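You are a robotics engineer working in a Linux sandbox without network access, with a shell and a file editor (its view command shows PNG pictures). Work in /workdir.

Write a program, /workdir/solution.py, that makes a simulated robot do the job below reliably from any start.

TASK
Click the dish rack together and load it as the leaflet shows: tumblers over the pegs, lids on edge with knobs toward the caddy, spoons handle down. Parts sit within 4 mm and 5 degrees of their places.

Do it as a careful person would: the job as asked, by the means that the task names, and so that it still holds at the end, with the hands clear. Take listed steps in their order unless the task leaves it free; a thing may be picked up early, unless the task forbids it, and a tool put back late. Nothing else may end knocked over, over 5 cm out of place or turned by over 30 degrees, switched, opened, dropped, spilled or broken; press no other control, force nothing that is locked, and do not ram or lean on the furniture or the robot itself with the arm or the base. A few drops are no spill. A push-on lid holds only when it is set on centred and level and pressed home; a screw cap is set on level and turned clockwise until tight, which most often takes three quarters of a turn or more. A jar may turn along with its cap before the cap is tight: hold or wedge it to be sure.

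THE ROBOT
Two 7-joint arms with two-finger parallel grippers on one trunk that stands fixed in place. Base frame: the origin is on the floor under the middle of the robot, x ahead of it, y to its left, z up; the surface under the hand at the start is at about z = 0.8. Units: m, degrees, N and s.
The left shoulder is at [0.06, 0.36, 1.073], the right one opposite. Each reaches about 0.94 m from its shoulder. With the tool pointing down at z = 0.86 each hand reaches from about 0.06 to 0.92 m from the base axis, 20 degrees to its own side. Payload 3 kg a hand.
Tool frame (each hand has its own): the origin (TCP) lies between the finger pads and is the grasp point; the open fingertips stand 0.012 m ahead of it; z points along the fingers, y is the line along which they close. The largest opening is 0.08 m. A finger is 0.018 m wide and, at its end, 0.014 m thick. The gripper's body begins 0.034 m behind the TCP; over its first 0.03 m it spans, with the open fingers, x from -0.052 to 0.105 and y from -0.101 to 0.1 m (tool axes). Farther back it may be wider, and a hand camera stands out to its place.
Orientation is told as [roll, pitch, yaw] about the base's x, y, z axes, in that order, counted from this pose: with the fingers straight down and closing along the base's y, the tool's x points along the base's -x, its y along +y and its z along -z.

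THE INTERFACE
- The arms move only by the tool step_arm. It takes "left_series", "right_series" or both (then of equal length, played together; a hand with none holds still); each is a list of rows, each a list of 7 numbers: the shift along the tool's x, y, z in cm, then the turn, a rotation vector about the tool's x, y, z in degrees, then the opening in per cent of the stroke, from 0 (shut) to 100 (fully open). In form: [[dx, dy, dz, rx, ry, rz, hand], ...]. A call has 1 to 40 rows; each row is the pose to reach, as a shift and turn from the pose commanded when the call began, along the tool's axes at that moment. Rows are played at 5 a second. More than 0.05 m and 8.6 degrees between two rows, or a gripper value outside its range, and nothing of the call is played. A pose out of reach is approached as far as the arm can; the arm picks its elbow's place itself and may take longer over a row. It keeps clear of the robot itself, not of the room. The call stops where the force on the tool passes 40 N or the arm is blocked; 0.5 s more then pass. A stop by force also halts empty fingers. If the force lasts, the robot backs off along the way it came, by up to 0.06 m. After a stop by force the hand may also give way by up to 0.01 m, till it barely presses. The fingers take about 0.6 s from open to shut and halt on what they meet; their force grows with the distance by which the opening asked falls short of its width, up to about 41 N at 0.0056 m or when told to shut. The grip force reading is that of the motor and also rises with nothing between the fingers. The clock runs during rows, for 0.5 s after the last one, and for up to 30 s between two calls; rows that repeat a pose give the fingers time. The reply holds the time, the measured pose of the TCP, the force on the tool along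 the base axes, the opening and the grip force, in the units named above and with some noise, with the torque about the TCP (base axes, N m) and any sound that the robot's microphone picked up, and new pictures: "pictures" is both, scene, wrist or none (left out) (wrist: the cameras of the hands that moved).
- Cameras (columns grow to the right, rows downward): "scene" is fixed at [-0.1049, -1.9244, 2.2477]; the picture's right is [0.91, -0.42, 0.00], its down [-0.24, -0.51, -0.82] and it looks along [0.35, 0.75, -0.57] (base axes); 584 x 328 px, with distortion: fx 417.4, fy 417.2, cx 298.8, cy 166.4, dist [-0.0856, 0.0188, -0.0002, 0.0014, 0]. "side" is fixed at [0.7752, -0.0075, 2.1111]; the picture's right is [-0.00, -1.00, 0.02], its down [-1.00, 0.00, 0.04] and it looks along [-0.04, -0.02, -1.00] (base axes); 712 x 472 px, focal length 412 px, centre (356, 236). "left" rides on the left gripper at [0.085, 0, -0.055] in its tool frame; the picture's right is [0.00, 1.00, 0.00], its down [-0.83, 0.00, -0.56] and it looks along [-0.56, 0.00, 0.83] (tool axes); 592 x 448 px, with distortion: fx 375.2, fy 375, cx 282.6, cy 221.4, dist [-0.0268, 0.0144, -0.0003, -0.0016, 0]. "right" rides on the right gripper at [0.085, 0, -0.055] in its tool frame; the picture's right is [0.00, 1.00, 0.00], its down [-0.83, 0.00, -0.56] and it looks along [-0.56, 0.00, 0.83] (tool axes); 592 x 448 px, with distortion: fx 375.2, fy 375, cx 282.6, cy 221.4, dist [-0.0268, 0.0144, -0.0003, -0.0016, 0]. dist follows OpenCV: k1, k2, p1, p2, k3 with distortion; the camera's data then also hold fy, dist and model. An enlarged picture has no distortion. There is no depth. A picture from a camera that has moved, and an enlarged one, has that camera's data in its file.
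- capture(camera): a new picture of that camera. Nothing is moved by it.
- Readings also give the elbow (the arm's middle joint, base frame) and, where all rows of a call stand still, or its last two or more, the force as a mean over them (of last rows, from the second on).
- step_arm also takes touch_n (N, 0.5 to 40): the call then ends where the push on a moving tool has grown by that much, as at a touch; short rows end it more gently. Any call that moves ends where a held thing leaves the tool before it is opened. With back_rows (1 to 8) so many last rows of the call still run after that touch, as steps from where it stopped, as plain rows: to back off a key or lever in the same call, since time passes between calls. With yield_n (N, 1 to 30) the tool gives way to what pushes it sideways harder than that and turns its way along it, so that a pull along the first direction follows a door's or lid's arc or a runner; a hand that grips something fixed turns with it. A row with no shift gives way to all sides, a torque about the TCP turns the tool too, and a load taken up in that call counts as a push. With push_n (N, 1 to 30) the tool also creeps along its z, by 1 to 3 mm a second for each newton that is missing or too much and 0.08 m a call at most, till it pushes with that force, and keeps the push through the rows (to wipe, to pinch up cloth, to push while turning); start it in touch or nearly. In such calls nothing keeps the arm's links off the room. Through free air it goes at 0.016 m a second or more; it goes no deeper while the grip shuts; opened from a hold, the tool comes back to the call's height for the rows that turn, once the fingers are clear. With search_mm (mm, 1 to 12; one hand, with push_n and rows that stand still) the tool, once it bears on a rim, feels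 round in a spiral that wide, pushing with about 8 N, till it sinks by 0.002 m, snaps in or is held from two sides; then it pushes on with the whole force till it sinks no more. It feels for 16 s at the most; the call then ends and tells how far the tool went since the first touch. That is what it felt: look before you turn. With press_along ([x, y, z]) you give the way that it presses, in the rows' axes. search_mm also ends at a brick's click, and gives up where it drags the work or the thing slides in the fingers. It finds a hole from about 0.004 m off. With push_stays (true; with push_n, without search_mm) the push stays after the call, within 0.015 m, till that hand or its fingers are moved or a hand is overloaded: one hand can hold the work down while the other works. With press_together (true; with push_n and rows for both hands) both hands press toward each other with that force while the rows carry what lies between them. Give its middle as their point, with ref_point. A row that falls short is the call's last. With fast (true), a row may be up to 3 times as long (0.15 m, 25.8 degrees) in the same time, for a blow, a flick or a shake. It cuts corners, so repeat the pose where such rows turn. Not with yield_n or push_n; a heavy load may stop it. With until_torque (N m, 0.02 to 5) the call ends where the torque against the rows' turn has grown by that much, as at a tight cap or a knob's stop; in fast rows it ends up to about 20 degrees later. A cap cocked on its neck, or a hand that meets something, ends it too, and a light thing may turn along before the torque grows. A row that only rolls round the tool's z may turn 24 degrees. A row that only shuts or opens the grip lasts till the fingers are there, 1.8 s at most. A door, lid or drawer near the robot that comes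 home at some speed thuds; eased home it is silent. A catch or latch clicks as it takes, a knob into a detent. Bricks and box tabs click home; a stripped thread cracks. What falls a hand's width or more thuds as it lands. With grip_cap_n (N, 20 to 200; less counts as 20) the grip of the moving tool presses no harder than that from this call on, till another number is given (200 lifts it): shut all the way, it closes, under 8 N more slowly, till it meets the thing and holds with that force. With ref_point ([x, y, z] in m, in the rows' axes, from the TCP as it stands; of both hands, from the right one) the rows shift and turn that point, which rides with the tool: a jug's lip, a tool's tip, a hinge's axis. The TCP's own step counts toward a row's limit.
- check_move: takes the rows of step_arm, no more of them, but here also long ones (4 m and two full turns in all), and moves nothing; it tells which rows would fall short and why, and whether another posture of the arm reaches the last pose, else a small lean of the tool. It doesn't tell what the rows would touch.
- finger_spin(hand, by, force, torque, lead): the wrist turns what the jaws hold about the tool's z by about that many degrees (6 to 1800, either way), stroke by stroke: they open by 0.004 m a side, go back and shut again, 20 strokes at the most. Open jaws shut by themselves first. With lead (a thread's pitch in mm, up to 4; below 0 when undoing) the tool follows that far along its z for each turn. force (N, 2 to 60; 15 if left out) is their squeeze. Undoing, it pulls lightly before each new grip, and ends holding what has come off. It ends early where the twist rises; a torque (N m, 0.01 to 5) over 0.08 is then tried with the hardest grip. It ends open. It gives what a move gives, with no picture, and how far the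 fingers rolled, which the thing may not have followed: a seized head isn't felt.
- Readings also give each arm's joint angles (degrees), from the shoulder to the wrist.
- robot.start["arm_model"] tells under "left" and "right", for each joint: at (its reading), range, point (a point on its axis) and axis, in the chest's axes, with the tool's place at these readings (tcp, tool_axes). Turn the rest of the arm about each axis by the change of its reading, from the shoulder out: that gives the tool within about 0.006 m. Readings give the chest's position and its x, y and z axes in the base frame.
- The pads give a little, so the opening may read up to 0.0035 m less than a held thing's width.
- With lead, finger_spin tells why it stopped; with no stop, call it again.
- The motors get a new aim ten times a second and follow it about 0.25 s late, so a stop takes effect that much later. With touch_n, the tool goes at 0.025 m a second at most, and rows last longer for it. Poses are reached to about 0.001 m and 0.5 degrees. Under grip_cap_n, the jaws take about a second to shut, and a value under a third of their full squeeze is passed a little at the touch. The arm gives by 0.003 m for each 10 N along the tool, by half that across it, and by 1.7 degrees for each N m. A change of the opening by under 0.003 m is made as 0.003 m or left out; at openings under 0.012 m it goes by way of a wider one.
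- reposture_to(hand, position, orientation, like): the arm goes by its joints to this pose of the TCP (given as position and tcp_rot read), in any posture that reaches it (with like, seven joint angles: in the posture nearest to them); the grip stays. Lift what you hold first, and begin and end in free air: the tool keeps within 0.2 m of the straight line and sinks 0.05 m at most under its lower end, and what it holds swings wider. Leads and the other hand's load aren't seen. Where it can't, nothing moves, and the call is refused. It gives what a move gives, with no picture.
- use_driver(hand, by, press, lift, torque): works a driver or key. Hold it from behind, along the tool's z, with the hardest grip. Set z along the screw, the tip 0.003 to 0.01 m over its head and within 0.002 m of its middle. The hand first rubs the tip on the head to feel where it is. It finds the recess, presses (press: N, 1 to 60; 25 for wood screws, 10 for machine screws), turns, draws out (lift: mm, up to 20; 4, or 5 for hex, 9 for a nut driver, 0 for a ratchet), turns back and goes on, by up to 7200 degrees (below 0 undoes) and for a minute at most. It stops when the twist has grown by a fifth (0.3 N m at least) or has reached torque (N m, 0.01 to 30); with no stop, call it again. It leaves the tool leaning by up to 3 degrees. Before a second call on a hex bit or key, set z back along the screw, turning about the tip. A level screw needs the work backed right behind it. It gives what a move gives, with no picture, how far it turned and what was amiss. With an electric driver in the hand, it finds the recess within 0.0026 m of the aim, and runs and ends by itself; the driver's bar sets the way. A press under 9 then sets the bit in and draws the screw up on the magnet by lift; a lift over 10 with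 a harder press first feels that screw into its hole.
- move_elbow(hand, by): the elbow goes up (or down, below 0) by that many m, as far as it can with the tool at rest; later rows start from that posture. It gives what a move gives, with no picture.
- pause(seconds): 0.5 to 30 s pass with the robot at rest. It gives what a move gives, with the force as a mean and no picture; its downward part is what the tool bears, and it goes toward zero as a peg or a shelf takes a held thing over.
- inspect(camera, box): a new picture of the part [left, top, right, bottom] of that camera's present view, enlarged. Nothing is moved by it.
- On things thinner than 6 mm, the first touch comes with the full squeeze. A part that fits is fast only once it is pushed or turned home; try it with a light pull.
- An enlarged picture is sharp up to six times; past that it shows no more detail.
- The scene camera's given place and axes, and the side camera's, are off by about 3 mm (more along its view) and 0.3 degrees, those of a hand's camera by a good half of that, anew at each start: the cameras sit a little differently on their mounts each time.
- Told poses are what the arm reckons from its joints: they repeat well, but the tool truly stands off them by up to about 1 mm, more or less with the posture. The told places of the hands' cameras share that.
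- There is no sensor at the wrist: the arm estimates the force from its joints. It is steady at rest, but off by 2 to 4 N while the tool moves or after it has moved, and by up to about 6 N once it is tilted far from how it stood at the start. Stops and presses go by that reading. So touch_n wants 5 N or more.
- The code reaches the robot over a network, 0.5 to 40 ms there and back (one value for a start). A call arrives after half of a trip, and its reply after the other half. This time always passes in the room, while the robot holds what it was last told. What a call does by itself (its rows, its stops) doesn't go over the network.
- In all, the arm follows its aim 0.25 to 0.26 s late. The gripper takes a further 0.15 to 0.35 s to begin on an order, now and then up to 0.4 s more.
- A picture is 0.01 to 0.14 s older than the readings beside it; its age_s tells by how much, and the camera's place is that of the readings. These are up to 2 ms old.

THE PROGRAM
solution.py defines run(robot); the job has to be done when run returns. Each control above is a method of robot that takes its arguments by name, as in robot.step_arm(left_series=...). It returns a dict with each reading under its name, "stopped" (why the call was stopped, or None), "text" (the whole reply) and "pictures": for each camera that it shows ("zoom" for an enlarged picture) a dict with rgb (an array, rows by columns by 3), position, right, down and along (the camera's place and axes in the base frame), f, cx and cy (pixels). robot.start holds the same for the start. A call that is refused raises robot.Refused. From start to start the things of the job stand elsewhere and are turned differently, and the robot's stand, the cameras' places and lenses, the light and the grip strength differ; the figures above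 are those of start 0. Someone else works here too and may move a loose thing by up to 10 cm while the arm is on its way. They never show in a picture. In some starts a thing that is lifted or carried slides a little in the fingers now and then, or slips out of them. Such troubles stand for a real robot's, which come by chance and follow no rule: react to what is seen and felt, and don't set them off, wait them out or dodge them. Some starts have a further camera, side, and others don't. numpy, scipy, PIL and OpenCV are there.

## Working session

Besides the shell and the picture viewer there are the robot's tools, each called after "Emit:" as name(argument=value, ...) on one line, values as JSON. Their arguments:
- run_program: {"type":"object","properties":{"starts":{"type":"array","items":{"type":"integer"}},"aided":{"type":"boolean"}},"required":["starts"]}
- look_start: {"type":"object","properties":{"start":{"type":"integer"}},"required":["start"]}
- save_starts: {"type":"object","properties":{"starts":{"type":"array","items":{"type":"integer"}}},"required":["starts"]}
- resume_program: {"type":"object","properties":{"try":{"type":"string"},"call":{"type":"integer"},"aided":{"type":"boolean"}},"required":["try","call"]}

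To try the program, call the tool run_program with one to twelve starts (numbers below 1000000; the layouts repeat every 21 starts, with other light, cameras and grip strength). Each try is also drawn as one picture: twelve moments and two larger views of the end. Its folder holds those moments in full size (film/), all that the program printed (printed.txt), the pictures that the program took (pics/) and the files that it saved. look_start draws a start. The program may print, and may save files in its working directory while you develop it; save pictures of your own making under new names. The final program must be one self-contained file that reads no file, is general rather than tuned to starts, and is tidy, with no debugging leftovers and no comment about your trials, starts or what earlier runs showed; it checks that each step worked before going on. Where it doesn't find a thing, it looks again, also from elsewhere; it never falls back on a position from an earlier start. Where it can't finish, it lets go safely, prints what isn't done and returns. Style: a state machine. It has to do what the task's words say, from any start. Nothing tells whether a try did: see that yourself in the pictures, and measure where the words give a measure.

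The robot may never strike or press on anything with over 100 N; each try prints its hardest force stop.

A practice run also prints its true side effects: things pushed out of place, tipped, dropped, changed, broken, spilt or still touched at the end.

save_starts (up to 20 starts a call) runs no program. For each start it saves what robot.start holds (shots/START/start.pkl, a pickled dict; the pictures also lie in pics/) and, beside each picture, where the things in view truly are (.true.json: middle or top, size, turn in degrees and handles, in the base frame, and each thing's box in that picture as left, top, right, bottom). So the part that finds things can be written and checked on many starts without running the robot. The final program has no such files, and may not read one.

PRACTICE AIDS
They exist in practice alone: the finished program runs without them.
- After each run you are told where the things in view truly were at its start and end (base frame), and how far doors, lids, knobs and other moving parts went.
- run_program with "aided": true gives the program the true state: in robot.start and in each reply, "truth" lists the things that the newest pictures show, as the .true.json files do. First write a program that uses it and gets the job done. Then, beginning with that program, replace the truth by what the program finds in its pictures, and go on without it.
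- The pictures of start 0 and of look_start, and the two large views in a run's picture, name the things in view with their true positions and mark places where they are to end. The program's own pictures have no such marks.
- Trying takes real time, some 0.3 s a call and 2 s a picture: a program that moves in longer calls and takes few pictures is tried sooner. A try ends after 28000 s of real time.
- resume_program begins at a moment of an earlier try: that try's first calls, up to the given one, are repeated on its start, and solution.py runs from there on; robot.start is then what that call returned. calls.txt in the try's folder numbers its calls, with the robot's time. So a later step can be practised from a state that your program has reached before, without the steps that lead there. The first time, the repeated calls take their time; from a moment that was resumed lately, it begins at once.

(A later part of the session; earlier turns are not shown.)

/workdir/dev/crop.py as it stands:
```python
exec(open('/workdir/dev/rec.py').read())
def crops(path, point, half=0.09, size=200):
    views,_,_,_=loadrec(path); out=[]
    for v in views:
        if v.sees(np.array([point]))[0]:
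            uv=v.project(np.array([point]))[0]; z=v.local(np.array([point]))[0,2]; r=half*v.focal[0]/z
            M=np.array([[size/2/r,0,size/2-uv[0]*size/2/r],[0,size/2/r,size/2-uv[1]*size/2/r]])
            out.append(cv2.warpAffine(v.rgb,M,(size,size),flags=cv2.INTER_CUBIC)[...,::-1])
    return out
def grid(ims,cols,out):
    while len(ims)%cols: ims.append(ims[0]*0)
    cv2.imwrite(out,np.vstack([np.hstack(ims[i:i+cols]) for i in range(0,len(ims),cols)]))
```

Emit:
run_program(starts=[306,307,308,309,310,311,312,313,314,315,316,317], aided=false)

```text
start 306: the program ran to its end; ended at 1013 s after 566 calls; force stops 0; side effects: none; picture: runs/043_start306/film.png
truly, at the start (base frame, m): rack base middle [0.738, -0.05, 0.829], turned 180.0 degrees; small tumbler middle [0.47, -0.35, 0.844], turned -88.0 degrees; small tumbler middle [0.473, -0.455, 0.844], turned -88.0 degrees; small tumbler middle [0.476, -0.56, 0.844], turned -88.0 degrees; small tumbler middle [0.565, -0.347, 0.844], turned -88.0 degrees; small tumbler middle [0.568, -0.452, 0.844], turned -88.0 degrees; small tumbler middle [0.571, -0.557, 0.844], turned -88.0 degrees; rack basket middle [0.907, 0.381, 0.837], turned -170.0 degrees; large washed lid middle [0.861, -0.354, 0.823], turned -88.0 degrees; large washed lid middle [0.866, -0.539, 0.823], turned -88.0 degrees; small washed lid middle [0.691, -0.364, 0.823], turned -88.0 degrees; small washed lid middle [0.699, -0.605, 0.823], turned 93.0 degrees; spoon caddy middle [0.55, 0.454, 0.842], turned -19.0 degrees; red-handled spoon middle [0.519, 0.115, 0.805], turned 99.0 degrees; red-handled spoon middle [0.52, 0.026, 0.805], turned 84.0 degrees; red-handled spoon middle [0.496, -0.057, 0.805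], turned 92.0 degrees
truly, at the end (base frame, m): rack base middle [0.76, -0.05, 0.829], turned -180.0 degrees; small tumbler middle [0.809, -0.05, 0.854], turned -30.0 degrees; small tumbler middle [0.713, 0.051, 0.854], turned -104.0 degrees; small tumbler middle [0.713, -0.149, 0.854], turned 18.0 degrees; small tumbler middle [0.809, 0.051, 0.854], turned -163.0 degrees; small tumbler middle [0.809, -0.149, 0.854], turned -14.0 degrees; small tumbler middle [0.712, -0.05, 0.854], turned -74.0 degrees; rack basket middle [0.761, -0.049, 0.979], turned -180.0 degrees; large washed lid middle [0.76, 0.075, 1.04], turned -180.0 degrees; large washed lid middle [0.761, 0.005, 1.04], turned 180.0 degrees; small washed lid middle [0.761, -0.064, 1.023], turned -180.0 degrees; small washed lid middle [0.762, -0.135, 1.023], turned -8.0 degrees; spoon caddy middle [0.762, -0.206, 1.003], turned -180.0 degrees; red-handled spoon middle [0.683, -0.198, 1.045], turned -180.0 degrees; red-handled spoon middle [0.723, -0.204, 1.045], turned -180.0 degrees; red-handled spoon middle [0.762, -0.197, 1.045], turned -180.0 degrees
The rack is clicked together and loaded.

start 307: the program ran to its end; ended at 1658 s after 843 calls; force stops 0; side effects: drain tumbler on the floor; picture: runs/043_start307/film.png
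truly, at the start (base frame, m): rack base middle [0.756, -0.013, 0.829], turned 6.0 degrees; small tumbler middle [0.453, -0.325, 0.844], turned -88.0 degrees; small tumbler middle [0.456, -0.43, 0.844], turned -88.0 degrees; small tumbler middle [0.46, -0.534, 0.844], turned -88.0 degrees; small tumbler middle [0.548, -0.322, 0.844], turned -88.0 degrees; small tumbler middle [0.551, -0.426, 0.844], turned -88.0 degrees; small tumbler middle [0.555, -0.531, 0.844], turned -88.0 degrees; rack basket middle [0.924, 0.425, 0.837], turned -44.0 degrees; large washed lid middle [0.843, -0.327, 0.823], turned -88.0 degrees; large washed lid middle [0.868, -0.584, 0.823], turned 180.0 degrees; small washed lid middle [0.673, -0.337, 0.823], turned -88.0 degrees; small washed lid middle [0.679, -0.502, 0.823], turned -88.0 degrees; spoon caddy middle [0.424, 0.364, 0.842], turned 93.0 degrees; red-handled spoon middle [0.522, 0.148, 0.805], turned 90.0 degrees; red-handled spoon middle [0.505, 0.091, 0.805], turned 83.0 degrees; red-handled spoon middle [0.495, 0.024, 0.805], turned 94.0 degrees
truly, at the end (base frame, m): rack base middle [0.761, -0.029, 0.829], turned 0.0 degrees; small tumbler middle [0.81, -0.029, 0.854], turned -25.0 degrees; small tumbler middle [0.714, 0.07, 0.854], turned -1.0 degrees; small tumbler middle [0.714, -0.029, 0.854], turned 16.0 degrees; small tumbler middle [0.809, 0.072, 0.854], turned -162.0 degrees; small tumbler middle [0.81, -0.129, 0.854], turned -13.0 degrees; small tumbler middle [1.129, -0.968, 0.025], turned 82.0 degrees; rack basket middle [0.924, 0.425, 0.837], turned -44.0 degrees; large washed lid middle [0.843, -0.327, 0.823], turned -88.0 degrees; large washed lid middle [0.868, -0.584, 0.823], turned 180.0 degrees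; small washed lid middle [0.673, -0.337, 0.823], turned -88.0 degrees; small washed lid middle [0.679, -0.502, 0.823], turned -88.0 degrees; spoon caddy middle [0.424, 0.364, 0.842], turned 93.0 degrees; red-handled spoon middle [0.522, 0.148, 0.805], turned 90.0 degrees; red-handled spoon middle [0.505, 0.091, 0.805], turned 83.0 degrees; red-handled spoon middle [0.495, 0.024, 0.805], turned 94.0 degrees
grasp: the tumbler has left the hand
grasp: the tumbler has left the hand
Not done: tumbler 6, basket, lid 1, lid 2, lid 3, lid 4, caddy, spoon 1, spoon 2, spoon 3, spoon 4, spoon 5

start 308: the program ran to its end; ended at 1043 s after 591 calls; force stops 0; side effects: none; picture: runs/043_start308/film.png
truly, at the start (base frame, m): rack base middle [0.807, -0.172, 0.829], turned -7.0 degrees; small tumbler middle [0.468, -0.446, 0.844], turned -91.0 degrees; small tumbler middle [0.467, -0.55, 0.844], turned -91.0 degrees; small tumbler middle [0.465, -0.655, 0.844], turned -91.0 degrees; small tumbler middle [0.563, -0.447, 0.844], turned -91.0 degrees; small tumbler middle [0.562, -0.552, 0.844], turned -91.0 degrees; small tumbler middle [0.56, -0.657, 0.844], turned -91.0 degrees; rack basket middle [0.868, 0.289, 0.837], turned -166.0 degrees; large washed lid middle [0.85, -0.49, 0.823], turned -180.0 degrees; large washed lid middle [0.856, -0.706, 0.823], turned 178.0 degrees; small washed lid middle [0.689, -0.489, 0.823], turned 93.0 degrees; small washed lid middle [0.693, -0.753, 0.823], turned -96.0 degrees; spoon caddy middle [0.547, 0.39, 0.842], turned -179.0 degrees; red-handled spoon middle [0.488, -0.022, 0.805], turned 82.0 degrees; red-handled spoon middle [0.534, -0.089, 0.805], turned 87.0 degrees; red-handled spoon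 middle [0.553, -0.149, 0.805], turned 94.0 degrees
truly, at the end (base frame, m): rack base middle [0.771, -0.131, 0.829], turned 0.0 degrees; small tumbler middle [0.818, -0.131, 0.854], turned -1.0 degrees; small tumbler middle [0.723, -0.031, 0.854], turned -61.0 degrees; small tumbler middle [0.722, -0.231, 0.854], turned 13.0 degrees; small tumbler middle [0.82, -0.031, 0.854], turned -151.0 degrees; small tumbler middle [0.819, -0.232, 0.854], turned -121.0 degrees; small tumbler middle [0.723, -0.13, 0.854], turned -61.0 degrees; rack basket middle [0.771, -0.131, 0.979], turned 180.0 degrees; large washed lid middle [0.771, -0.008, 1.04], turned -171.0 degrees; large washed lid middle [0.771, -0.077, 1.04], turned -179.0 degrees; small washed lid middle [0.771, -0.146, 1.023], turned -1.0 degrees; small washed lid middle [0.771, -0.216, 1.023], turned 179.0 degrees; spoon caddy middle [0.77, -0.287, 1.003], turned 180.0 degrees; red-handled spoon middle [0.689, -0.286, 1.045], turned -180.0 degrees; red-handled spoon middle [0.728, -0.286, 1.045], turned -180.0 degrees; red-handled spoon middle [0.808, -0.279, 1.045], turned 180.0 degrees
The rack is clicked together and loaded.

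start 309: the program ran to its end; ended at 1015 s after 585 calls; force stops 0; side effects: none; picture: runs/043_start309/film.png
truly, at the start (base frame, m): rack base middle [0.775, -0.187, 0.829], turned -3.0 degrees; small tumbler middle [0.456, -0.512, 0.844], turned -87.0 degrees; small tumbler middle [0.461, -0.617, 0.844], turned -87.0 degrees; small tumbler middle [0.467, -0.722, 0.844], turned -87.0 degrees; small tumbler middle [0.55, -0.507, 0.844], turned -87.0 degrees; small tumbler middle [0.556, -0.612, 0.844], turned -87.0 degrees; small tumbler middle [0.562, -0.717, 0.844], turned -87.0 degrees; rack basket middle [0.839, 0.212, 0.837], turned 66.0 degrees; large washed lid middle [0.846, -0.506, 0.823], turned -87.0 degrees; large washed lid middle [0.856, -0.691, 0.823], turned -87.0 degrees; small washed lid middle [0.676, -0.52, 0.823], turned -87.0 degrees; small washed lid middle [0.685, -0.759, 0.823], turned 116.0 degrees; spoon caddy middle [0.517, 0.322, 0.842], turned -88.0 degrees; red-handled spoon middle [0.497, -0.079, 0.805], turned 83.0 degrees; red-handled spoon middle [0.508, -0.15, 0.805], turned 87.0 degrees; red-handled spoon middle [0.512, -0.2, 0.805], turned 90.0 degrees
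truly, at the end (base frame, m): rack base middle [0.761, -0.139, 0.829], turned 0.0 degrees; small tumbler middle [0.809, -0.139, 0.854], turned 4.0 degrees; small tumbler middle [0.713, -0.039, 0.854], turned -74.0 degrees; small tumbler middle [0.713, -0.239, 0.854], turned -42.0 degrees; small tumbler middle [0.81, -0.038, 0.854], turned -149.0 degrees; small tumbler middle [0.809, -0.239, 0.854], turned -117.0 degrees; small tumbler middle [0.713, -0.139, 0.854], turned -57.0 degrees; rack basket middle [0.761, -0.138, 0.979], turned -180.0 degrees; large washed lid middle [0.761, -0.014, 1.04], turned -180.0 degrees; large washed lid middle [0.761, -0.084, 1.04], turned 179.0 degrees; small washed lid middle [0.761, -0.154, 1.022], turned 175.0 degrees; small washed lid middle [0.761, -0.223, 1.023], turned -178.0 degrees; spoon caddy middle [0.762, -0.294, 1.003], turned 180.0 degrees; red-handled spoon middle [0.68, -0.293, 1.045], turned -180.0 degrees; red-handled spoon middle [0.721, -0.292, 1.045], turned 179.0 degrees; red-handled spoon middle [0.841, -0.293, 1.045], turned 170.0 degrees
The rack is clicked together and loaded.

start 310: the program ran to its end; ended at 1184 s after 648 calls; force stops 0; side effects: none; picture: runs/043_start310/film.png
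truly, at the start (base frame, m): rack base middle [0.757, -0.117, 0.829], turned -177.0 degrees; small tumbler middle [0.461, -0.404, 0.844], turned -90.0 degrees; small tumbler middle [0.462, -0.509, 0.844], turned -90.0 degrees; small tumbler middle [0.463, -0.614, 0.844], turned -90.0 degrees; small tumbler middle [0.556, -0.404, 0.844], turned -90.0 degrees; small tumbler middle [0.557, -0.509, 0.844], turned -90.0 degrees; small tumbler middle [0.558, -0.614, 0.844], turned -90.0 degrees; rack basket middle [0.906, 0.289, 0.837], turned -4.0 degrees; large washed lid middle [0.852, -0.416, 0.823], turned -90.0 degrees; large washed lid middle [0.853, -0.601, 0.823], turned -90.0 degrees; small washed lid middle [0.682, -0.423, 0.823], turned -90.0 degrees; small washed lid middle [0.683, -0.588, 0.823], turned -90.0 degrees; spoon caddy middle [0.667, 0.406, 0.842], turned -75.0 degrees; red-handled spoon middle [0.492, 0.055, 0.805], turned 88.0 degrees; red-handled spoon middle [0.483, -0.016, 0.805], turned 90.0 degrees; red-handled spoon middle [0.536, -0.071, 0.805], turned 85.0 degrees
truly, at the end (base frame, m): rack base middle [0.76, -0.109, 0.829], turned 180.0 degrees; small tumbler middle [0.809, -0.109, 0.854], turned -123.0 degrees; small tumbler middle [0.713, -0.007, 0.854], turned -76.0 degrees; small tumbler middle [0.712, -0.209, 0.854], turned 16.0 degrees; small tumbler middle [0.809, -0.008, 0.854], turned -149.0 degrees; small tumbler middle [0.809, -0.208, 0.854], turned -16.0 degrees; small tumbler middle [0.713, -0.109, 0.854], turned -74.0 degrees; rack basket middle [0.76, -0.108, 0.979], turned 180.0 degrees; large washed lid middle [0.761, 0.017, 1.04], turned -180.0 degrees; large washed lid middle [0.76, -0.054, 1.04], turned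 179.0 degrees; small washed lid middle [0.76, -0.123, 1.023], turned 179.0 degrees; small washed lid middle [0.76, -0.193, 1.023], turned 177.0 degrees; spoon caddy middle [0.759, -0.264, 1.003], turned 180.0 degrees; red-handled spoon middle [0.678, -0.263, 1.045], turned -180.0 degrees; red-handled spoon middle [0.718, -0.256, 1.045], turned 180.0 degrees; red-handled spoon middle [0.758, -0.256, 1.045], turned 180.0 degrees
approach: the tumbler is no longer where it was
The rack is clicked together and loaded.

start 311: the program ran to its end; ended at 1109 s after 604 calls; force stops 0; side effects: none; picture: runs/043_start311/film.png
truly, at the start (base frame, m): rack base middle [0.731, -0.092, 0.829], turned 178.0 degrees; small tumbler middle [0.47, -0.387, 0.844], turned -93.0 degrees; small tumbler middle [0.465, -0.492, 0.844], turned -93.0 degrees; small tumbler middle [0.46, -0.597, 0.844], turned -93.0 degrees; small tumbler middle [0.564, -0.392, 0.844], turned -93.0 degrees; small tumbler middle [0.56, -0.497, 0.844], turned -93.0 degrees; small tumbler middle [0.555, -0.601, 0.844], turned -93.0 degrees; rack basket middle [0.869, 0.246, 0.837], turned -96.0 degrees; large washed lid middle [0.858, -0.42, 0.823], turned -93.0 degrees; large washed lid middle [0.85, -0.605, 0.823], turned -93.0 degrees; small washed lid middle [0.688, -0.417, 0.823], turned -93.0 degrees; small washed lid middle [0.681, -0.582, 0.823], turned -93.0 degrees; spoon caddy middle [0.561, 0.446, 0.842], turned -138.0 degrees; red-handled spoon middle [0.49, 0.03, 0.805], turned 78.0 degrees; red-handled spoon middle [0.511, -0.048, 0.805], turned 90.0 degrees; red-handled spoon middle [0.501, -0.104, 0.805], turned 85.0 degrees
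truly, at the end (base frame, m): rack base middle [0.762, -0.089, 0.829], turned -180.0 degrees; small tumbler middle [0.81, -0.088, 0.854], turned -3.0 degrees; small tumbler middle [0.712, 0.011, 0.854], turned -95.0 degrees; small tumbler middle [0.714, -0.19, 0.854], turned 12.0 degrees; small tumbler middle [0.809, 0.012, 0.854], turned -154.0 degrees; small tumbler middle [0.811, -0.188, 0.854], turned -16.0 degrees; small tumbler middle [0.715, -0.089, 0.854], turned -77.0 degrees; rack basket middle [0.761, -0.088, 0.979], turned -180.0 degrees; large washed lid middle [0.761, 0.036, 1.04], turned -180.0 degrees; large washed lid middle [0.761, -0.034, 1.04], turned 180.0 degrees; small washed lid middle [0.761, -0.104, 1.022], turned 178.0 degrees; small washed lid middle [0.761, -0.173, 1.023], turned 178.0 degrees; spoon caddy middle [0.762, -0.245, 1.003], turned -180.0 degrees; red-handled spoon middle [0.682, -0.245, 1.045], turned -179.0 degrees; red-handled spoon middle [0.72, -0.243, 1.045], turned 180.0 degrees; red-handled spoon middle [0.76, -0.244, 1.045], turned -180.0 degrees
The rack is clicked together and loaded.

start 312: the program ran to its end; ended at 1426 s after 742 calls; force stops 0; side effects: none; picture: runs/043_start312/film.png
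truly, at the start (base frame, m): rack base middle [0.803, -0.114, 0.829], turned 6.0 degrees; small tumbler middle [0.464, -0.414, 0.844], turned -89.0 degrees; small tumbler middle [0.466, -0.519, 0.844], turned -89.0 degrees; small tumbler middle [0.468, -0.624, 0.844], turned -89.0 degrees; small tumbler middle [0.559, -0.412, 0.844], turned -89.0 degrees; small tumbler middle [0.561, -0.517, 0.844], turned -89.0 degrees; small tumbler middle [0.563, -0.622, 0.844], turned -89.0 degrees; rack basket middle [0.888, 0.323, 0.837], turned 28.0 degrees; large washed lid middle [0.854, -0.421, 0.823], turned -89.0 degrees; large washed lid middle [0.865, -0.691, 0.823], turned -168.0 degrees; small washed lid middle [0.684, -0.43, 0.823], turned -89.0 degrees; small washed lid middle [0.692, -0.628, 0.823], turned 4.0 degrees; spoon caddy middle [0.534, 0.403, 0.842], turned -12.0 degrees; red-handled spoon middle [0.516, 0.027, 0.805], turned 80.0 degrees; red-handled spoon middle [0.564, -0.043, 0.805], turned 91.0 degrees; red-handled spoon middle [0.522, -0.108, 0.805], turned 88.0 degrees
truly, at the end (base frame, m): rack base middle [0.771, -0.098, 0.829], turned 0.0 degrees; small tumbler middle [0.819, -0.098, 0.854], turned 17.0 degrees; small tumbler middle [0.722, 0.002, 0.854], turned -72.0 degrees; small tumbler middle [0.723, -0.197, 0.854], turned 16.0 degrees; small tumbler middle [0.818, 0.002, 0.854], turned -177.0 degrees; small tumbler middle [0.819, -0.197, 0.854], turned -14.0 degrees; small tumbler middle [0.723, -0.098, 0.854], turned -73.0 degrees; rack basket middle [0.771, -0.097, 0.979], turned 180.0 degrees; large washed lid middle [0.771, 0.027, 1.04], turned 180.0 degrees; large washed lid middle [0.772, -0.043, 1.04], turned -179.0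 degrees; small washed lid middle [0.771, -0.112, 1.023], turned 179.0 degrees; small washed lid middle [0.771, -0.182, 1.023], turned 0.0 degrees; spoon caddy middle [0.771, -0.251, 1.003], turned 0.0 degrees; red-handled spoon middle [0.691, -0.251, 1.045], turned -179.0 degrees; red-handled spoon middle [0.732, -0.251, 1.045], turned 0.0 degrees; red-handled spoon middle [0.772, -0.252, 1.045], turned -179.0 degrees
approach: the tumbler is no longer where it was
grasp: the tumbler has left the hand
carry: the spoon has left the hand
The rack is clicked together and loaded.

start 313: the program ran to its end; ended at 1029 s after 585 calls; force stops 0; side effects: none; picture: runs/043_start313/film.png
truly, at the start (base frame, m): rack base middle [0.797, -0.067, 0.829], turned 178.0 degrees; small tumbler middle [0.499, -0.357, 0.844], turned -90.0 degrees; small tumbler middle [0.499, -0.462, 0.844], turned -90.0 degrees; small tumbler middle [0.499, -0.567, 0.844], turned -90.0 degrees; small tumbler middle [0.594, -0.357, 0.844], turned -90.0 degrees; small tumbler middle [0.594, -0.462, 0.844], turned -90.0 degrees; small tumbler middle [0.594, -0.567, 0.844], turned -90.0 degrees; rack basket middle [0.864, 0.33, 0.837], turned 178.0 degrees; large washed lid middle [0.889, -0.373, 0.823], turned -90.0 degrees; large washed lid middle [0.889, -0.558, 0.823], turned -90.0 degrees; small washed lid middle [0.719, -0.378, 0.823], turned -90.0 degrees; small washed lid middle [0.719, -0.543, 0.823], turned -90.0 degrees; spoon caddy middle [0.584, 0.486, 0.842], turned -175.0 degrees; red-handled spoon middle [0.555, 0.074, 0.805], turned 94.0 degrees; red-handled spoon middle [0.565, 0.013, 0.805], turned 91.0 degrees; red-handled spoon middle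 [0.58, -0.052, 0.805], turned 86.0 degrees
truly, at the end (base frame, m): rack base middle [0.782, -0.078, 0.829], turned 180.0 degrees; small tumbler middle [0.83, -0.078, 0.854], turned -2.0 degrees; small tumbler middle [0.734, 0.023, 0.854], turned -106.0 degrees; small tumbler middle [0.733, -0.179, 0.854], turned 16.0 degrees; small tumbler middle [0.83, 0.022, 0.854], turned -166.0 degrees; small tumbler middle [0.83, -0.179, 0.854], turned -17.0 degrees; small tumbler middle [0.734, -0.077, 0.854], turned -29.0 degrees; rack basket middle [0.782, -0.079, 0.979], turned 180.0 degrees; large washed lid middle [0.782, 0.045, 1.04], turned 180.0 degrees; large washed lid middle [0.782, -0.025, 1.04], turned 178.0 degrees; small washed lid middle [0.782, -0.094, 1.023], turned -180.0 degrees; small washed lid middle [0.782, -0.166, 1.02], turned 162.0 degrees; spoon caddy middle [0.781, -0.235, 1.003], turned 0.0 degrees; red-handled spoon middle [0.703, -0.226, 1.045], turned 180.0 degrees; red-handled spoon middle [0.741, -0.233, 1.045], turned 180.0 degrees; red-handled spoon middle [0.782, -0.233, 1.045], turned -180.0 degrees
The rack is clicked together and loaded.

start 314: the program did not end by itself; ended at 663 s after 473 calls; force stops 0; side effects: none; picture: runs/043_start314/film.png
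truly, at the start (base frame, m): rack base middle [0.781, -0.106, 0.829], turned 176.0 degrees; small tumbler middle [0.473, -0.395, 0.844], turned -90.0 degrees; small tumbler middle [0.473, -0.5, 0.844], turned -90.0 degrees; small tumbler middle [0.473, -0.605, 0.844], turned -90.0 degrees; small tumbler middle [0.568, -0.395, 0.844], turned -90.0 degrees; small tumbler middle [0.568, -0.5, 0.844], turned -90.0 degrees; small tumbler middle [0.568, -0.605, 0.844], turned -90.0 degrees; rack basket middle [0.907, 0.325, 0.837], turned -129.0 degrees; large washed lid middle [0.863, -0.41, 0.823], turned -90.0 degrees; large washed lid middle [0.844, -0.681, 0.823], turned 86.0 degrees; small washed lid middle [0.693, -0.415, 0.823], turned -90.0 degrees; small washed lid middle [0.682, -0.595, 0.823], turned 175.0 degrees; spoon caddy middle [0.525, 0.457, 0.842], turned -51.0 degrees; red-handled spoon middle [0.537, 0.036, 0.805], turned 85.0 degrees; red-handled spoon middle [0.541, -0.034, 0.805], turned 84.0 degrees; red-handled spoon middle [0.519, -0.114, 0.805], turned 88.0 degrees
truly, at the end (base frame, m): rack base middle [0.761, -0.09, 0.829], turned -180.0 degrees; small tumbler middle [0.81, -0.09, 0.854], turned -1.0 degrees; small tumbler middle [0.713, 0.011, 0.854], turned -59.0 degrees; small tumbler middle [0.713, -0.19, 0.854], turned 14.0 degrees; small tumbler middle [0.809, 0.012, 0.854], turned -149.0 degrees; small tumbler middle [0.81, -0.19, 0.854], turned -15.0 degrees; small tumbler middle [0.714, -0.09, 0.854], turned -75.0 degrees; rack basket middle [0.762, -0.091, 0.979], turned -180.0 degrees; large washed lid middle [0.762, 0.034, 1.04], turned -179.0 degrees; large washed lid middle [0.762, -0.037, 1.04], turned -1.0 degrees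; small washed lid middle [0.762, -0.105, 1.023], turned 179.0 degrees; small washed lid middle [0.762, -0.175, 1.023], turned -179.0 degrees; spoon caddy middle [0.733, 0.209, 0.818], turned -112.0 degrees; red-handled spoon middle [0.537, 0.036, 0.805], turned 85.0 degrees; red-handled spoon middle [0.541, -0.034, 0.805], turned 84.0 degrees; red-handled spoon middle [0.519, -0.114, 0.805], turned 88.0 degrees
grasp: the caddy has left the hand

start 315: the program ran to its end; ended at 948 s after 559 calls; force stops 0; side effects: none; picture: runs/043_start315/film.png
truly, at the start (base frame, m): rack base middle [0.881, -0.001, 0.829], turned -80.0 degrees; small tumbler middle [0.469, -0.372, 0.844], turned -93.0 degrees; small tumbler middle [0.465, -0.477, 0.844], turned -93.0 degrees; small tumbler middle [0.46, -0.582, 0.844], turned -93.0 degrees; small tumbler middle [0.564, -0.376, 0.844], turned -93.0 degrees; small tumbler middle [0.56, -0.481, 0.844], turned -93.0 degrees; small tumbler middle [0.555, -0.586, 0.844], turned -93.0 degrees; rack basket middle [0.877, 0.356, 0.837], turned -93.0 degrees; large washed lid middle [0.858, -0.404, 0.823], turned -93.0 degrees; large washed lid middle [0.85, -0.589, 0.823], turned -93.0 degrees; small washed lid middle [0.691, -0.432, 0.823], turned -83.0 degrees; small washed lid middle [0.686, -0.594, 0.823], turned 11.0 degrees; spoon caddy middle [0.5, 0.463, 0.842], turned 51.0 degrees; red-handled spoon middle [0.528, 0.023, 0.805], turned 96.0 degrees; red-handled spoon middle [0.484, -0.047, 0.805], turned 91.0 degrees; red-handled spoon middle [0.545, -0.102, 0.805], turned 94.0 degrees
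truly, at the end (base frame, m): 
carry: the base has left the hand
choose: no arm can bring a basket to its seat
choose: no arm can bring a basket to its seat
choose: no arm can bring a basket to its seat
choose: no arm can bring a basket to its seat
choose: no arm can bring a basket to its seat
choose: no arm can bring a basket to its seat
choose: no arm can bring a basket to its seat
Not done: basket, lid 1, lid 2, lid 3, lid 4, caddy, spoon 1, spoon 2, spoon 3, spoon 4, spoon 5

start 316: the program ran to its end; ended at 1919 s after 931 calls; force stops 2, the hardest at 40 N; side effects: none; picture: runs/043_start316/film.png
truly, at the start (base frame, m): rack base middle [0.874, -0.021, 0.829], turned -97.0 degrees; small tumbler middle [0.469, -0.418, 0.844], turned -91.0 degrees; small tumbler middle [0.468, -0.523, 0.844], turned -91.0 degrees; small tumbler middle [0.467, -0.628, 0.844], turned -91.0 degrees; small tumbler middle [0.564, -0.419, 0.844], turned -91.0 degrees; small tumbler middle [0.563, -0.524, 0.844], turned -91.0 degrees; small tumbler middle [0.562, -0.629, 0.844], turned -91.0 degrees; rack basket middle [0.831, 0.325, 0.837], turned -174.0 degrees; large washed lid middle [0.859, -0.438, 0.823], turned -91.0 degrees; large washed lid middle [0.857, -0.623, 0.823], turned -91.0 degrees; small washed lid middle [0.692, -0.324, 0.822], turned 110.0 degrees; small washed lid middle [0.687, -0.606, 0.823], turned -91.0 degrees; spoon caddy middle [0.572, 0.456, 0.842], turned -94.0 degrees; red-handled spoon middle [0.518, 0.041, 0.805], turned 89.0 degrees; red-handled spoon middle [0.54, -0.039, 0.805], turned 82.0 degrees; red-handled spoon middle [0.5, -0.111, 0.805], turned 95.0 degrees
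truly, at the end (base frame, m): rack base middle [0.761, -0.07, 0.829], turned 176.0 degrees; small tumbler middle [0.81, -0.073, 0.854], turned 11.0 degrees; small tumbler middle [0.721, 0.034, 0.854], turned -81.0 degrees; small tumbler middle [0.713, -0.066, 0.854], turned 22.0 degrees; small tumbler middle [0.817, 0.028, 0.854], turned -169.0 degrees; small tumbler middle [0.801, -0.172, 0.854], turned -4.0 degrees; small tumbler middle [0.706, -0.167, 0.854], turned 28.0 degrees; rack basket middle [0.761, -0.071, 0.979], turned 176.0 degrees; large washed lid middle [0.771, 0.053, 1.04], turned 175.0 degrees; large washed lid middle [0.766, -0.017, 1.04], turned 175.0 degrees; small washed lid middle [0.76, -0.086, 1.022], turned -3.0 degrees; small washed lid middle [0.755, -0.155, 1.023], turned 174.0 degrees; spoon caddy middle [0.749, -0.226, 1.003], turned 175.0 degrees; red-handled spoon middle [0.518, 0.041, 0.805], turned 91.0 degrees; red-handled spoon middle [0.529, 0.012, 0.807], turned -65.0 degrees; red-handled spoon middle [0.749, -0.224, 1.045], turned 176.0 degrees
carry: the tumbler has left the hand
grasp: the spoon has left the hand
approach: the hand met something on its way to the spoon
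approach: the hand met something on its way to the spoon
approach: the hand met something on its way to the spoon
approach: the hand met something on its way to the spoon
approach: the hand met something on its way to the spoon
approach: the hand met something on its way to the spoon
approach: the hand met something on its way to the spoon
Not done: spoon 5

start 317: the program ran to its end; ended at 1010 s after 578 calls; force stops 0; side effects: none; picture: runs/043_start317/film.png
truly, at the start (base frame, m): rack base middle [0.745, -0.071, 0.829], turned 171.0 degrees; small tumbler middle [0.46, -0.369, 0.844], turned -91.0 degrees; small tumbler middle [0.458, -0.474, 0.844], turned -91.0 degrees; small tumbler middle [0.456, -0.579, 0.844], turned -91.0 degrees; small tumbler middle [0.555, -0.371, 0.844], turned -91.0 degrees; small tumbler middle [0.553, -0.476, 0.844], turned -91.0 degrees; small tumbler middle [0.551, -0.581, 0.844], turned -91.0 degrees; rack basket middle [0.904, 0.353, 0.837], turned -160.0 degrees; large washed lid middle [0.85, -0.391, 0.823], turned -91.0 degrees; large washed lid middle [0.846, -0.576, 0.823], turned -91.0 degrees; small washed lid middle [0.679, -0.393, 0.823], turned -91.0 degrees; small washed lid middle [0.684, -0.632, 0.823], turned 10.0 degrees; spoon caddy middle [0.605, 0.473, 0.842], turned 0.0 degrees; red-handled spoon middle [0.486, 0.096, 0.805], turned 83.0 degrees; red-handled spoon middle [0.512, 0.024, 0.805], turned 95.0 degrees; red-handled spoon middle [0.512, -0.044, 0.805], turned 89.0 degrees
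truly, at the end (base frame, m): rack base middle [0.761, -0.078, 0.829], turned -180.0 degrees; small tumbler middle [0.808, -0.076, 0.854], turned 0.0 degrees; small tumbler middle [0.712, 0.022, 0.854], turned -94.0 degrees; small tumbler middle [0.713, -0.177, 0.854], turned 16.0 degrees; small tumbler middle [0.808, 0.023, 0.854], turned -152.0 degrees; small tumbler middle [0.809, -0.177, 0.854], turned -1.0 degrees; small tumbler middle [0.713, -0.077, 0.854], turned -77.0 degrees; rack basket middle [0.76, -0.077, 0.979], turned -179.0 degrees; large washed lid middle [0.759, 0.048, 1.04], turned -179.0 degrees; large washed lid middle [0.76, -0.022, 1.04], turned 180.0 degrees; small washed lid middle [0.76, -0.092, 1.023], turned 178.0 degrees; small washed lid middle [0.761, -0.161, 1.023], turned 1.0 degrees; spoon caddy middle [0.763, -0.232, 1.003], turned 1.0 degrees; red-handled spoon middle [0.683, -0.231, 1.045], turned -179.0 degrees; red-handled spoon middle [0.721, -0.232, 1.045], turned -179.0 degrees; red-handled spoon middle [0.762, -0.231, 1.045], turned -179.0 degrees
The rack is clicked together and loaded.
```

```bash
cd /workdir; ls runs/043_start314 runs/043_start314/pics | tail -n 20; tail -n 25 runs/043_start314/calls.txt | cut -c1-200; cat runs/043_start314/printed.txt; ps aux | grep -v grep | grep regress; wc -l /tmp/r0.txt /tmp/r1.txt
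```

```text
494_left.json
494_left.png
496_left.json
496_left.png
501_right.json
501_right.png
503_right.json
503_right.png
505_right.json
505_right.png
507_right.json
507_right.png
509_right.json
509_right.png
511_right.json
511_right.png
514_right.json
514_right.png
516_right.json
516_right.png
448 627.9 s reposture_to
449 627.9 s capture
450 630.9 s reposture_to
451 630.9 s capture
452 633.6 s reposture_to
453 635.1 s step_arm
454 637.3 s reposture_to
455 637.3 s capture
456 640.8 s reposture_to
457 640.9 s capture
458 644.2 s reposture_to
459 644.2 s capture
460 646.1 s reposture_to
461 646.1 s capture
462 648.4 s reposture_to
463 648.4 s capture
464 650.1 s reposture_to
465 650.1 s capture
466 652.7 s reposture_to
467 653.9 s reposture_to
468 654.0 s capture
469 658.5 s reposture_to
470 658.5 s capture
471 660.1 s reposture_to
472 662.8 s reposture_to
grasp: the caddy has left the hand
   78 /tmp/r0.txt
   77 /tmp/r1.txt
  155 total
```

View /workdir/runs/043_start315/film.png

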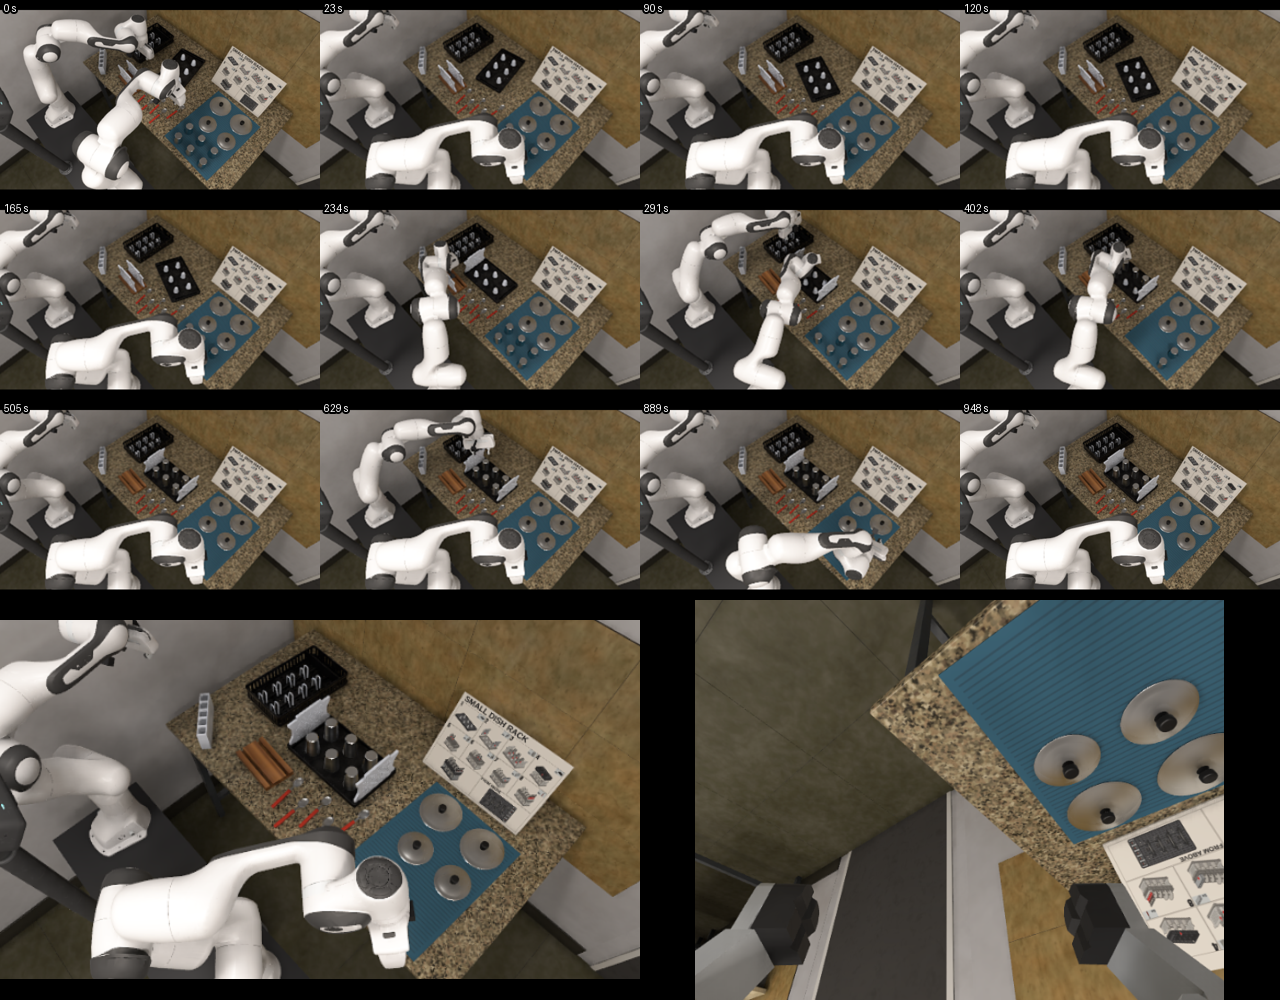

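```bash
cd /workdir && cat dev/frompics.py; echo ------; cat dev/t300b.py; echo -----; cat dev/tcrop.py | head -60
```

```text
# views from the pictures of a run without records
exec(open('/workdir/dev/tcrop.py').read().split("if __name__")[0])
import json, types
def picviews(run, arms, names):
    out=[]
    for n in names:
        p=json.load(open(f'runs/{run}/pics/{n}.json')); p['rgb']=cv2.imread(f'runs/{run}/pics/{n}.png')[...,::-1]
        cam=np.eye(4); cam[:3,:3]=np.column_stack([p[k] for k in ('right','down','along')]); cam[:3,3]=p['position']
        c,r=hand_balls(cam@inv(CAMERA),0.08); k=2*len(FINGER)
        out.append(View(p,arms[n.split('_')[1]],(c[:k],r[:k])))
    return out
class FakeArm:
    def __init__(s,side): s.side=side; s.mount=np.eye(4); s.table_tone=np.zeros(3,np.float32)
def runpics(run): return sorted((os.path.basename(p)[:-4] for p in glob.glob(f'runs/{run}/pics/*.png') if 'scene' not in p and 'side' not in p),key=lambda n:int(n.split('_')[0]))
def calibrated(run):
    arms={s:FakeArm(s) for s in ('left','right')}
    first=[n for n in runpics(run) if int(n.split('_')[0])>0][:12]
    v=picviews(run,arms,first); balance(v,list(arms.values())); calibrate(v,list(arms.values())); return arms
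------
exec(open('/workdir/dev/t300.py').read().split("if __name__")[0])
print([R1(k.solid.skin.mean(0)) for k in SEARCH_ORDER])
for k in map(int,sys.argv[1:]):
    views,known=case(k); scan=Scan(views,known); t=time.time()
    ok=scan.find_fallen(SMALL_LID,SMALL_LID.falls[0],np.array([0.76,-0.17]))
    print(k,ok,R1(scan.known[-1].middle),R1(scan.known[-1].T[:3,2],1),'%.0fs'%(time.time()-t),flush=True)
-----
# tcrop.py RUN:k:x,y[:half] ... crops round a point in the 4 nearest views
exec(open('/workdir/dev/crop.py').read())
def pc(views,p,half=0.09,size=200,n=4,things=(),label=''):
    out=[]
    for v in sorted(views,key=lambda v:norm(v.project(np.array([p]))[0]-v.centre)+1e3*(not v.sees(np.array([p]))[0]))[:n]:
        uv=v.project(np.array([p]))[0]; rr=half*v.focal[0]/v.local(np.array([p]))[0,2]; s=size/2/rr
        im=cv2.warpAffine(v.rgb,np.array([[s,0,size/2-uv[0]*s],[0,s,size/2-uv[1]*s]]),(size,size),flags=cv2.INTER_CUBIC)[...,::-1].copy()
        for t in things:
            for pieces,_ in t.kind.marks[:1]:
                for u in v.project(carry(t.T,outline(v,pieces,t.T,[])[0])): cv2.circle(im,tuple(int(x) for x in np.clip((u-uv)*s+size/2,-9,9999)),1,(0,0,255),-1)
        cv2.putText(im,label,(4,14),0,0.45,(0,255,255),1); out.append(im)
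    return out
if __name__=='__main__' and sys.argv[0].endswith('tcrop.py'):
    ims=[]
    for a in sys.argv[1:]:
        r,k,xy=a.split(':'); views=loadrec(sorted(glob.glob(f'runs/{r}/rec/*survey*'))[int(k)])[0]
        ims+=pc(views,np.array([*map(float,xy.split(',')),0.83]),label=a[9:])
    grid(ims,8,'v/c.png')
```

```bash
cd /workdir && dmesg 2>/dev/null | tail -n 5; cat /sys/fs/cgroup/memory.events 2>/dev/null; cat /sys/fs/cgroup/memory.max /sys/fs/cgroup/memory.peak 2>/dev/null; ls -la runs/043_start314 | head -20; ls -la --time-style=full-iso runs/043_start3*/printed.txt | awk '{print $7,$9}'; ls -la --time-style=full-iso runs/043_start314/pics | tail -n 3; cat dev/t300.py; cat dev/crop.py | head -40
```

```text
total 1784
drwxr-xr-x   4 agent agent    4096 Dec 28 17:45 .
drwxr-xr-x 174 agent agent    4096 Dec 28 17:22 ..
-rw-r--r--   1 agent agent   10151 Jan  1  1970 calls.txt
drwxr-xr-x   2 agent agent    4096 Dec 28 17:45 film
-rw-r--r--   1 agent agent 1676216 Jan  1  1970 film.png
drwxr-xr-x   2 agent agent   12288 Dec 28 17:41 pics
-rw-r--r--   1 agent agent      35 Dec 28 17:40 printed.txt
-rw-r--r--   1 agent agent  105004 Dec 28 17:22 solution.py
18:02:56.656396163 runs/043_start306/printed.txt
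18:24:09.348449843 runs/043_start307/printed.txt
18:00:38.072390317 runs/043_start308/printed.txt
18:04:01.224398886 runs/043_start309/printed.txt
18:05:45.460403282 runs/043_start310/printed.txt
18:05:16.928402079 runs/043_start311/printed.txt
18:06:53.272406143 runs/043_start312/printed.txt
18:03:47.152398292 runs/043_start313/printed.txt
17:40:37.128339663 runs/043_start314/printed.txt
17:52:26.300369575 runs/043_start315/printed.txt
18:16:22.828430166 runs/043_start316/printed.txt
18:03:28.164397492 runs/043_start317/printed.txt
-rw-r--r-- 1 agent agent 412552 1970-01-01 00:00:00.000000000 +0000 514_right.png
-rw-r--r-- 1 agent agent    280 1970-01-01 00:00:00.000000000 +0000 516_right.json
-rw-r--r-- 1 agent agent 413945 1970-01-01 00:00:00.000000000 +0000 516_right.png
exec(open('/workdir/dev/frompics.py').read())
run='041_start300'; arms=calibrated(run); names=[x for x in runpics(run) if int(x.split('_')[0])>592]
seats=leaflet(); seats[0].thing=Thing(BASE,pose(0.761,-0.11,TABLE))
for s in seats[1:13]: s.thing=Thing(s.kind,s.T)
rack=[s.thing for s in seats if s.thing]
try: rest=[Thing(KINDS[k],T) for k,T in pickle.load(open('/tmp/rest300.pkl','rb'))]
except FileNotFoundError:
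    sc=Scan(picviews(run,arms,[n for n in runpics(run) if int(n.split('_')[0])>0][:12])); sc.find_furnishings()
    for kind in SEARCH_ORDER: sc.find(kind,sum(s.kind is kind for s in seats))
    rest=[t for t in sc.known if t.kind in (MAT,STAND,SPOON,CADDY)]; pickle.dump([(t.kind.name,t.T) for t in rest],open('/tmp/rest300.pkl','wb'))
def case(k):
    views=picviews(run,arms,names[14*k:14*k+14])
    m,=fit(views,[Guess([t for t in rack if t.kind in (BASE,PANEL,BASKET)],LYING_SLACK)],rack,reach=0.016)
    return views,[Thing(t.kind,m.move@t.T) for t in rack]+rest
if __name__=='__main__' and sys.argv[0].endswith('t300.py'):
    views,known=case(0)
    scan=Scan(views,known); spot=np.array([0.76,-0.17]); t=time.time()
    P=scan.tumbled(SMALL_LID,SMALL_LID.falls[0],spot); print(time.time()-t)
    for T in SMALL_LID.distinct(P)[:12]: print(R1(Thing(SMALL_LID,T).middle),R1(T[:3,2],1))
    T=pose(0.7559,-0.2047,1.0214,rx=45)@pose(*-SMALL_LID.solid.middle)
    for stuff,inside,outside in probes(SMALL_LID,SMALL_LID.falls[0]):
        for v,tones in zip(views,scan.tones):
            p=carry(T,inside); seen=v.sees(p)
            if seen.any(): print(v.arm.side,seen.sum(),stuff.likeness(v.lookup(tones,v.project(p[seen]))).mean(), v.sees(p,known).sum(), (v.lookup(tones,v.project(p[seen]))[:,0]<-50).mean())
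    print(scan.find_fallen(SMALL_LID,SMALL_LID.falls[0],spot))
    print(R1(scan.known[-1].middle),R1(scan.known[-1].T[:3,2],1))
    scan=Scan(views,known); ims=[]
    for v,tones in zip(views,scan.tones):
        if v.sees(carry(T,inside)).any():
            im=v.rgb[...,::-1].copy(); im2=im.copy(); im2[tones[...,0]<-50]=(120,0,0); im2[...,2]=np.maximum(im2[...,2],255*STEEL.likeness(tones)); ims+= [im,im2]
    grid(ims,2,'v/c.png')
exec(open('/workdir/dev/rec.py').read())
def crops(path, point, half=0.09, size=200):
    views,_,_,_=loadrec(path); out=[]
    for v in views:
        if v.sees(np.array([point]))[0]:
            uv=v.project(np.array([point]))[0]; z=v.local(np.array([point]))[0,2]; r=half*v.focal[0]/z
            M=np.array([[size/2/r,0,size/2-uv[0]*size/2/r],[0,size/2/r,size/2-uv[1]*size/2/r]])
            out.append(cv2.warpAffine(v.rgb,M,(size,size),flags=cv2.INTER_CUBIC)[...,::-1])
    return out
def grid(ims,cols,out):
    while len(ims)%cols: ims.append(ims[0]*0)
    cv2.imwrite(out,np.vstack([np.hstack(ims[i:i+cols]) for i in range(0,len(ims),cols)]))
```

```bash
cd /workdir && cat /tmp/r0.txt /tmp/r1.txt | sort | grep -E "MISSING|ERROR|FILLED" | sed -E 's/ +/ /g' | cut -c1-200
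```

```text
031_start8:1 lid 3 18s seat=0.52 FILLED spoon [462.0 -92.6 804.8] z[1.0 0.0 -0.0]; small lid [761.7 -102.6 1022.7] z[0.0 -1.0 -0.1];
035_start10:1 end panel 2 1324s seat=0.10 <0.59/894* 0.00/918 0.14/927> <0.50> <0.88/1884* 0.56/1893 0.56/1893> spoon [505.8 -85.4 806.5] z[1.0 -0.1 -0.0]; panel [582.7 -5.8 826.3] z[0.9 -0.5 0.1]; MI
036_start10:1 end panel 2 670s seat=0.10 <0.54> <0.77/1591* 0.60/1604 0.60/1604> panel [586.6 -125.0 826.9] z[-0.2 -1.0 -0.1]; MISSING spoon
036_start10:3 end panel 2 155s seat=0.09 <0.48> <0.81/1918* 0.53/1911 0.53/1912> spoon [539.6 -269.3 805.5] z[0.8 0.6 -0.0]; panel [584.9 -153.9 827.1] z[-0.2 -1.0 -0.1]; MISSING spoon
036_start1:1 end panel 2 176s seat=0.08 <0.44> <0.92/1948* 0.53/1944 0.53/1943> panel [588.9 55.3 831.1] z[0.9 0.5 0.1]; MISSING spoon
038_start0:3 tumbler 4 83s seat=0.14 <0.20> <0.69/786* 0.00/788 0.00/788> spoon [493.3 -167.0 805.0] z[1.0 0.1 -0.0]; spoon [547.0 -116.3 805.2] z[0.9 0.5 -0.0]; tumbler [465.3 -130.8 824.8] z[-0.9 -0
038_start3:3 tumbler 5 47s seat=0.08 <0.40> <0.42> MISSING tumbler
038_start8:6 tumbler 5 80s seat=0.13 <0.56/998* 0.35/1024 0.34/1031> <0.34> <0.44> spoon [508.9 -225.5 805.5] z[0.9 -0.3 -0.0]; tumbler [614.5 -135.6 824.5] z[-0.1 -1.0 -0.1]; MISSING tumbler
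039_start16:6 lid 3 55s seat=0.22 <0.23> small lid [528.1 410.8 818.8] z[-0.0 -0.0 1.0]; MISSING small lid
039_start17:2 caddy 48s seat=0.09 <0.59> MISSING caddy
039_start19:1 lid 1 86s seat=0.39 <0.38> <0.95/1099* 0.94/885 0.94/885> small lid [717.3 -548.2 822.4] z[-0.0 -0.0 1.0]; large lid [732.2 -423.5 847.0] z[0.1 -0.3 0.9]; MISSING small lid
040_start227:2 tumbler 6 43s seat=0.13 <0.40> <0.44> MISSING tumbler
042_start0:3 tumbler 3 11s seat=0.68 FILLED tumbler [800.2 -123.6 854.6] z[0.0 -0.0 1.0];
042_start0:5 lid 1 12s seat=0.71 FILLED large lid [769.9 102.0 1037.0] z[-0.1 -1.0 -0.2];
042_start0:7 lid 4 10s seat=0.59 FILLED small lid [756.7 -104.2 1019.9] z[-0.1 -1.0 -0.2];
042_start12:1 tumbler 6 9s seat=0.73 FILLED tumbler [714.5 -147.8 854.5] z[0.0 -0.0 1.0];
042_start12:2 lid 1 43s seat=0.56 <0.57> MISSING large lid
042_start14:3 lid 3 9s seat=0.61 FILLED small lid [770.2 -135.5 1021.2] z[0.0 -1.0 -0.1];
042_start14:4 lid 4 10s seat=0.63 FILLED small lid [770.6 -206.1 1020.4] z[-0.0 -1.0 -0.2];
042_start14:5 caddy 8s seat=0.89 FILLED caddy [770.7 -274.8 1003.3] z[-0.0 0.0 1.0];
042_start15:2 lid 2 12s seat=0.68 FILLED large lid [761.6 -85.9 1038.7] z[-0.0 -1.0 -0.1];
042_start15:3 lid 3 9s seat=0.66 FILLED small lid [761.7 -155.5 1019.7] z[0.0 -1.0 -0.2];
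042_start15:4 caddy 8s seat=0.98 FILLED caddy [759.0 -294.8 1003.0] z[0.0 0.0 1.0];
042_start16:2 tumbler 1 12s seat=0.73 FILLED tumbler [810.5 -8.7 854.4] z[0.0 0.0 1.0];
042_start17:2 lid 1 12s seat=0.64 FILLED large lid [758.9 32.8 1036.6] z[0.0 -1.0 -0.2];
042_start17:7 caddy 67s seat=0.30 <0.34> <0.99/496 0.88/1220* 0.87/1220> caddy [760.1 -241.3 1027.1] z[-0.3 -0.0 1.0]; MISSING small lid
042_start17:9 spoon 2 33s seat=0.25 <0.34> spoon [503.9 -378.2 809.2] z[-0.7 0.7 -0.0]; MISSING small lid
042_start18:4 lid 4 10s seat=0.66 FILLED small lid [770.1 -186.3 1020.4] z[0.0 -1.0 -0.2];
042_start19:4 lid 1 13s seat=0.66 FILLED large lid [782.0 42.6 1036.1] z[-0.0 -1.0 -0.1];
042_start19:6 lid 4 8s seat=0.63 FILLED small lid [780.3 -165.5 1019.4] z[-0.0 -1.0 -0.2];
042_start1:12 lid 2 79s seat=0.32 <0.90/909* 0.44/1122 0.45/1127> <0.23> large lid [755.7 346.1 821.9] z[0.3 0.4 -0.9]; MISSING large lid
042_start1:13 caddy 79s seat=0.14 <0.66/882* 0.51/1098 0.51/1104> <0.26> caddy [576.6 433.3 842.3] z[-0.0 0.0 1.0]; large lid [747.4 340.4 813.7] z[0.1 0.4 -0.9]; MISSING large lid
042_start1:6 lid 1 53s seat=0.23 <0.72> MISSING large lid
042_start1:9 lid 2 77s seat=0.33 <0.75/873* 0.60/1099 0.60/1101> <0.28> large lid [757.9 346.1 817.6] z[0.4 -0.3 -0.9]; MISSING large lid
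042_start20:10 lid 2 90s seat=0.48 <0.36> <0.34> <0.53> MISSING large lid MISSING tumbler
042_start2:1 tumbler 5 9s seat=0.64 FILLED tumbler [714.6 -79.5 854.7] z[0.0 0.0 1.0];
042_start2:2 lid 1 10s seat=0.67 FILLED large lid [760.7 44.3 1038.5] z[0.0 -1.0 -0.1];
042_start2:3 lid 4 8s seat=0.66 FILLED small lid [761.2 -164.3 1019.8] z[0.0 -1.0 -0.2];
```

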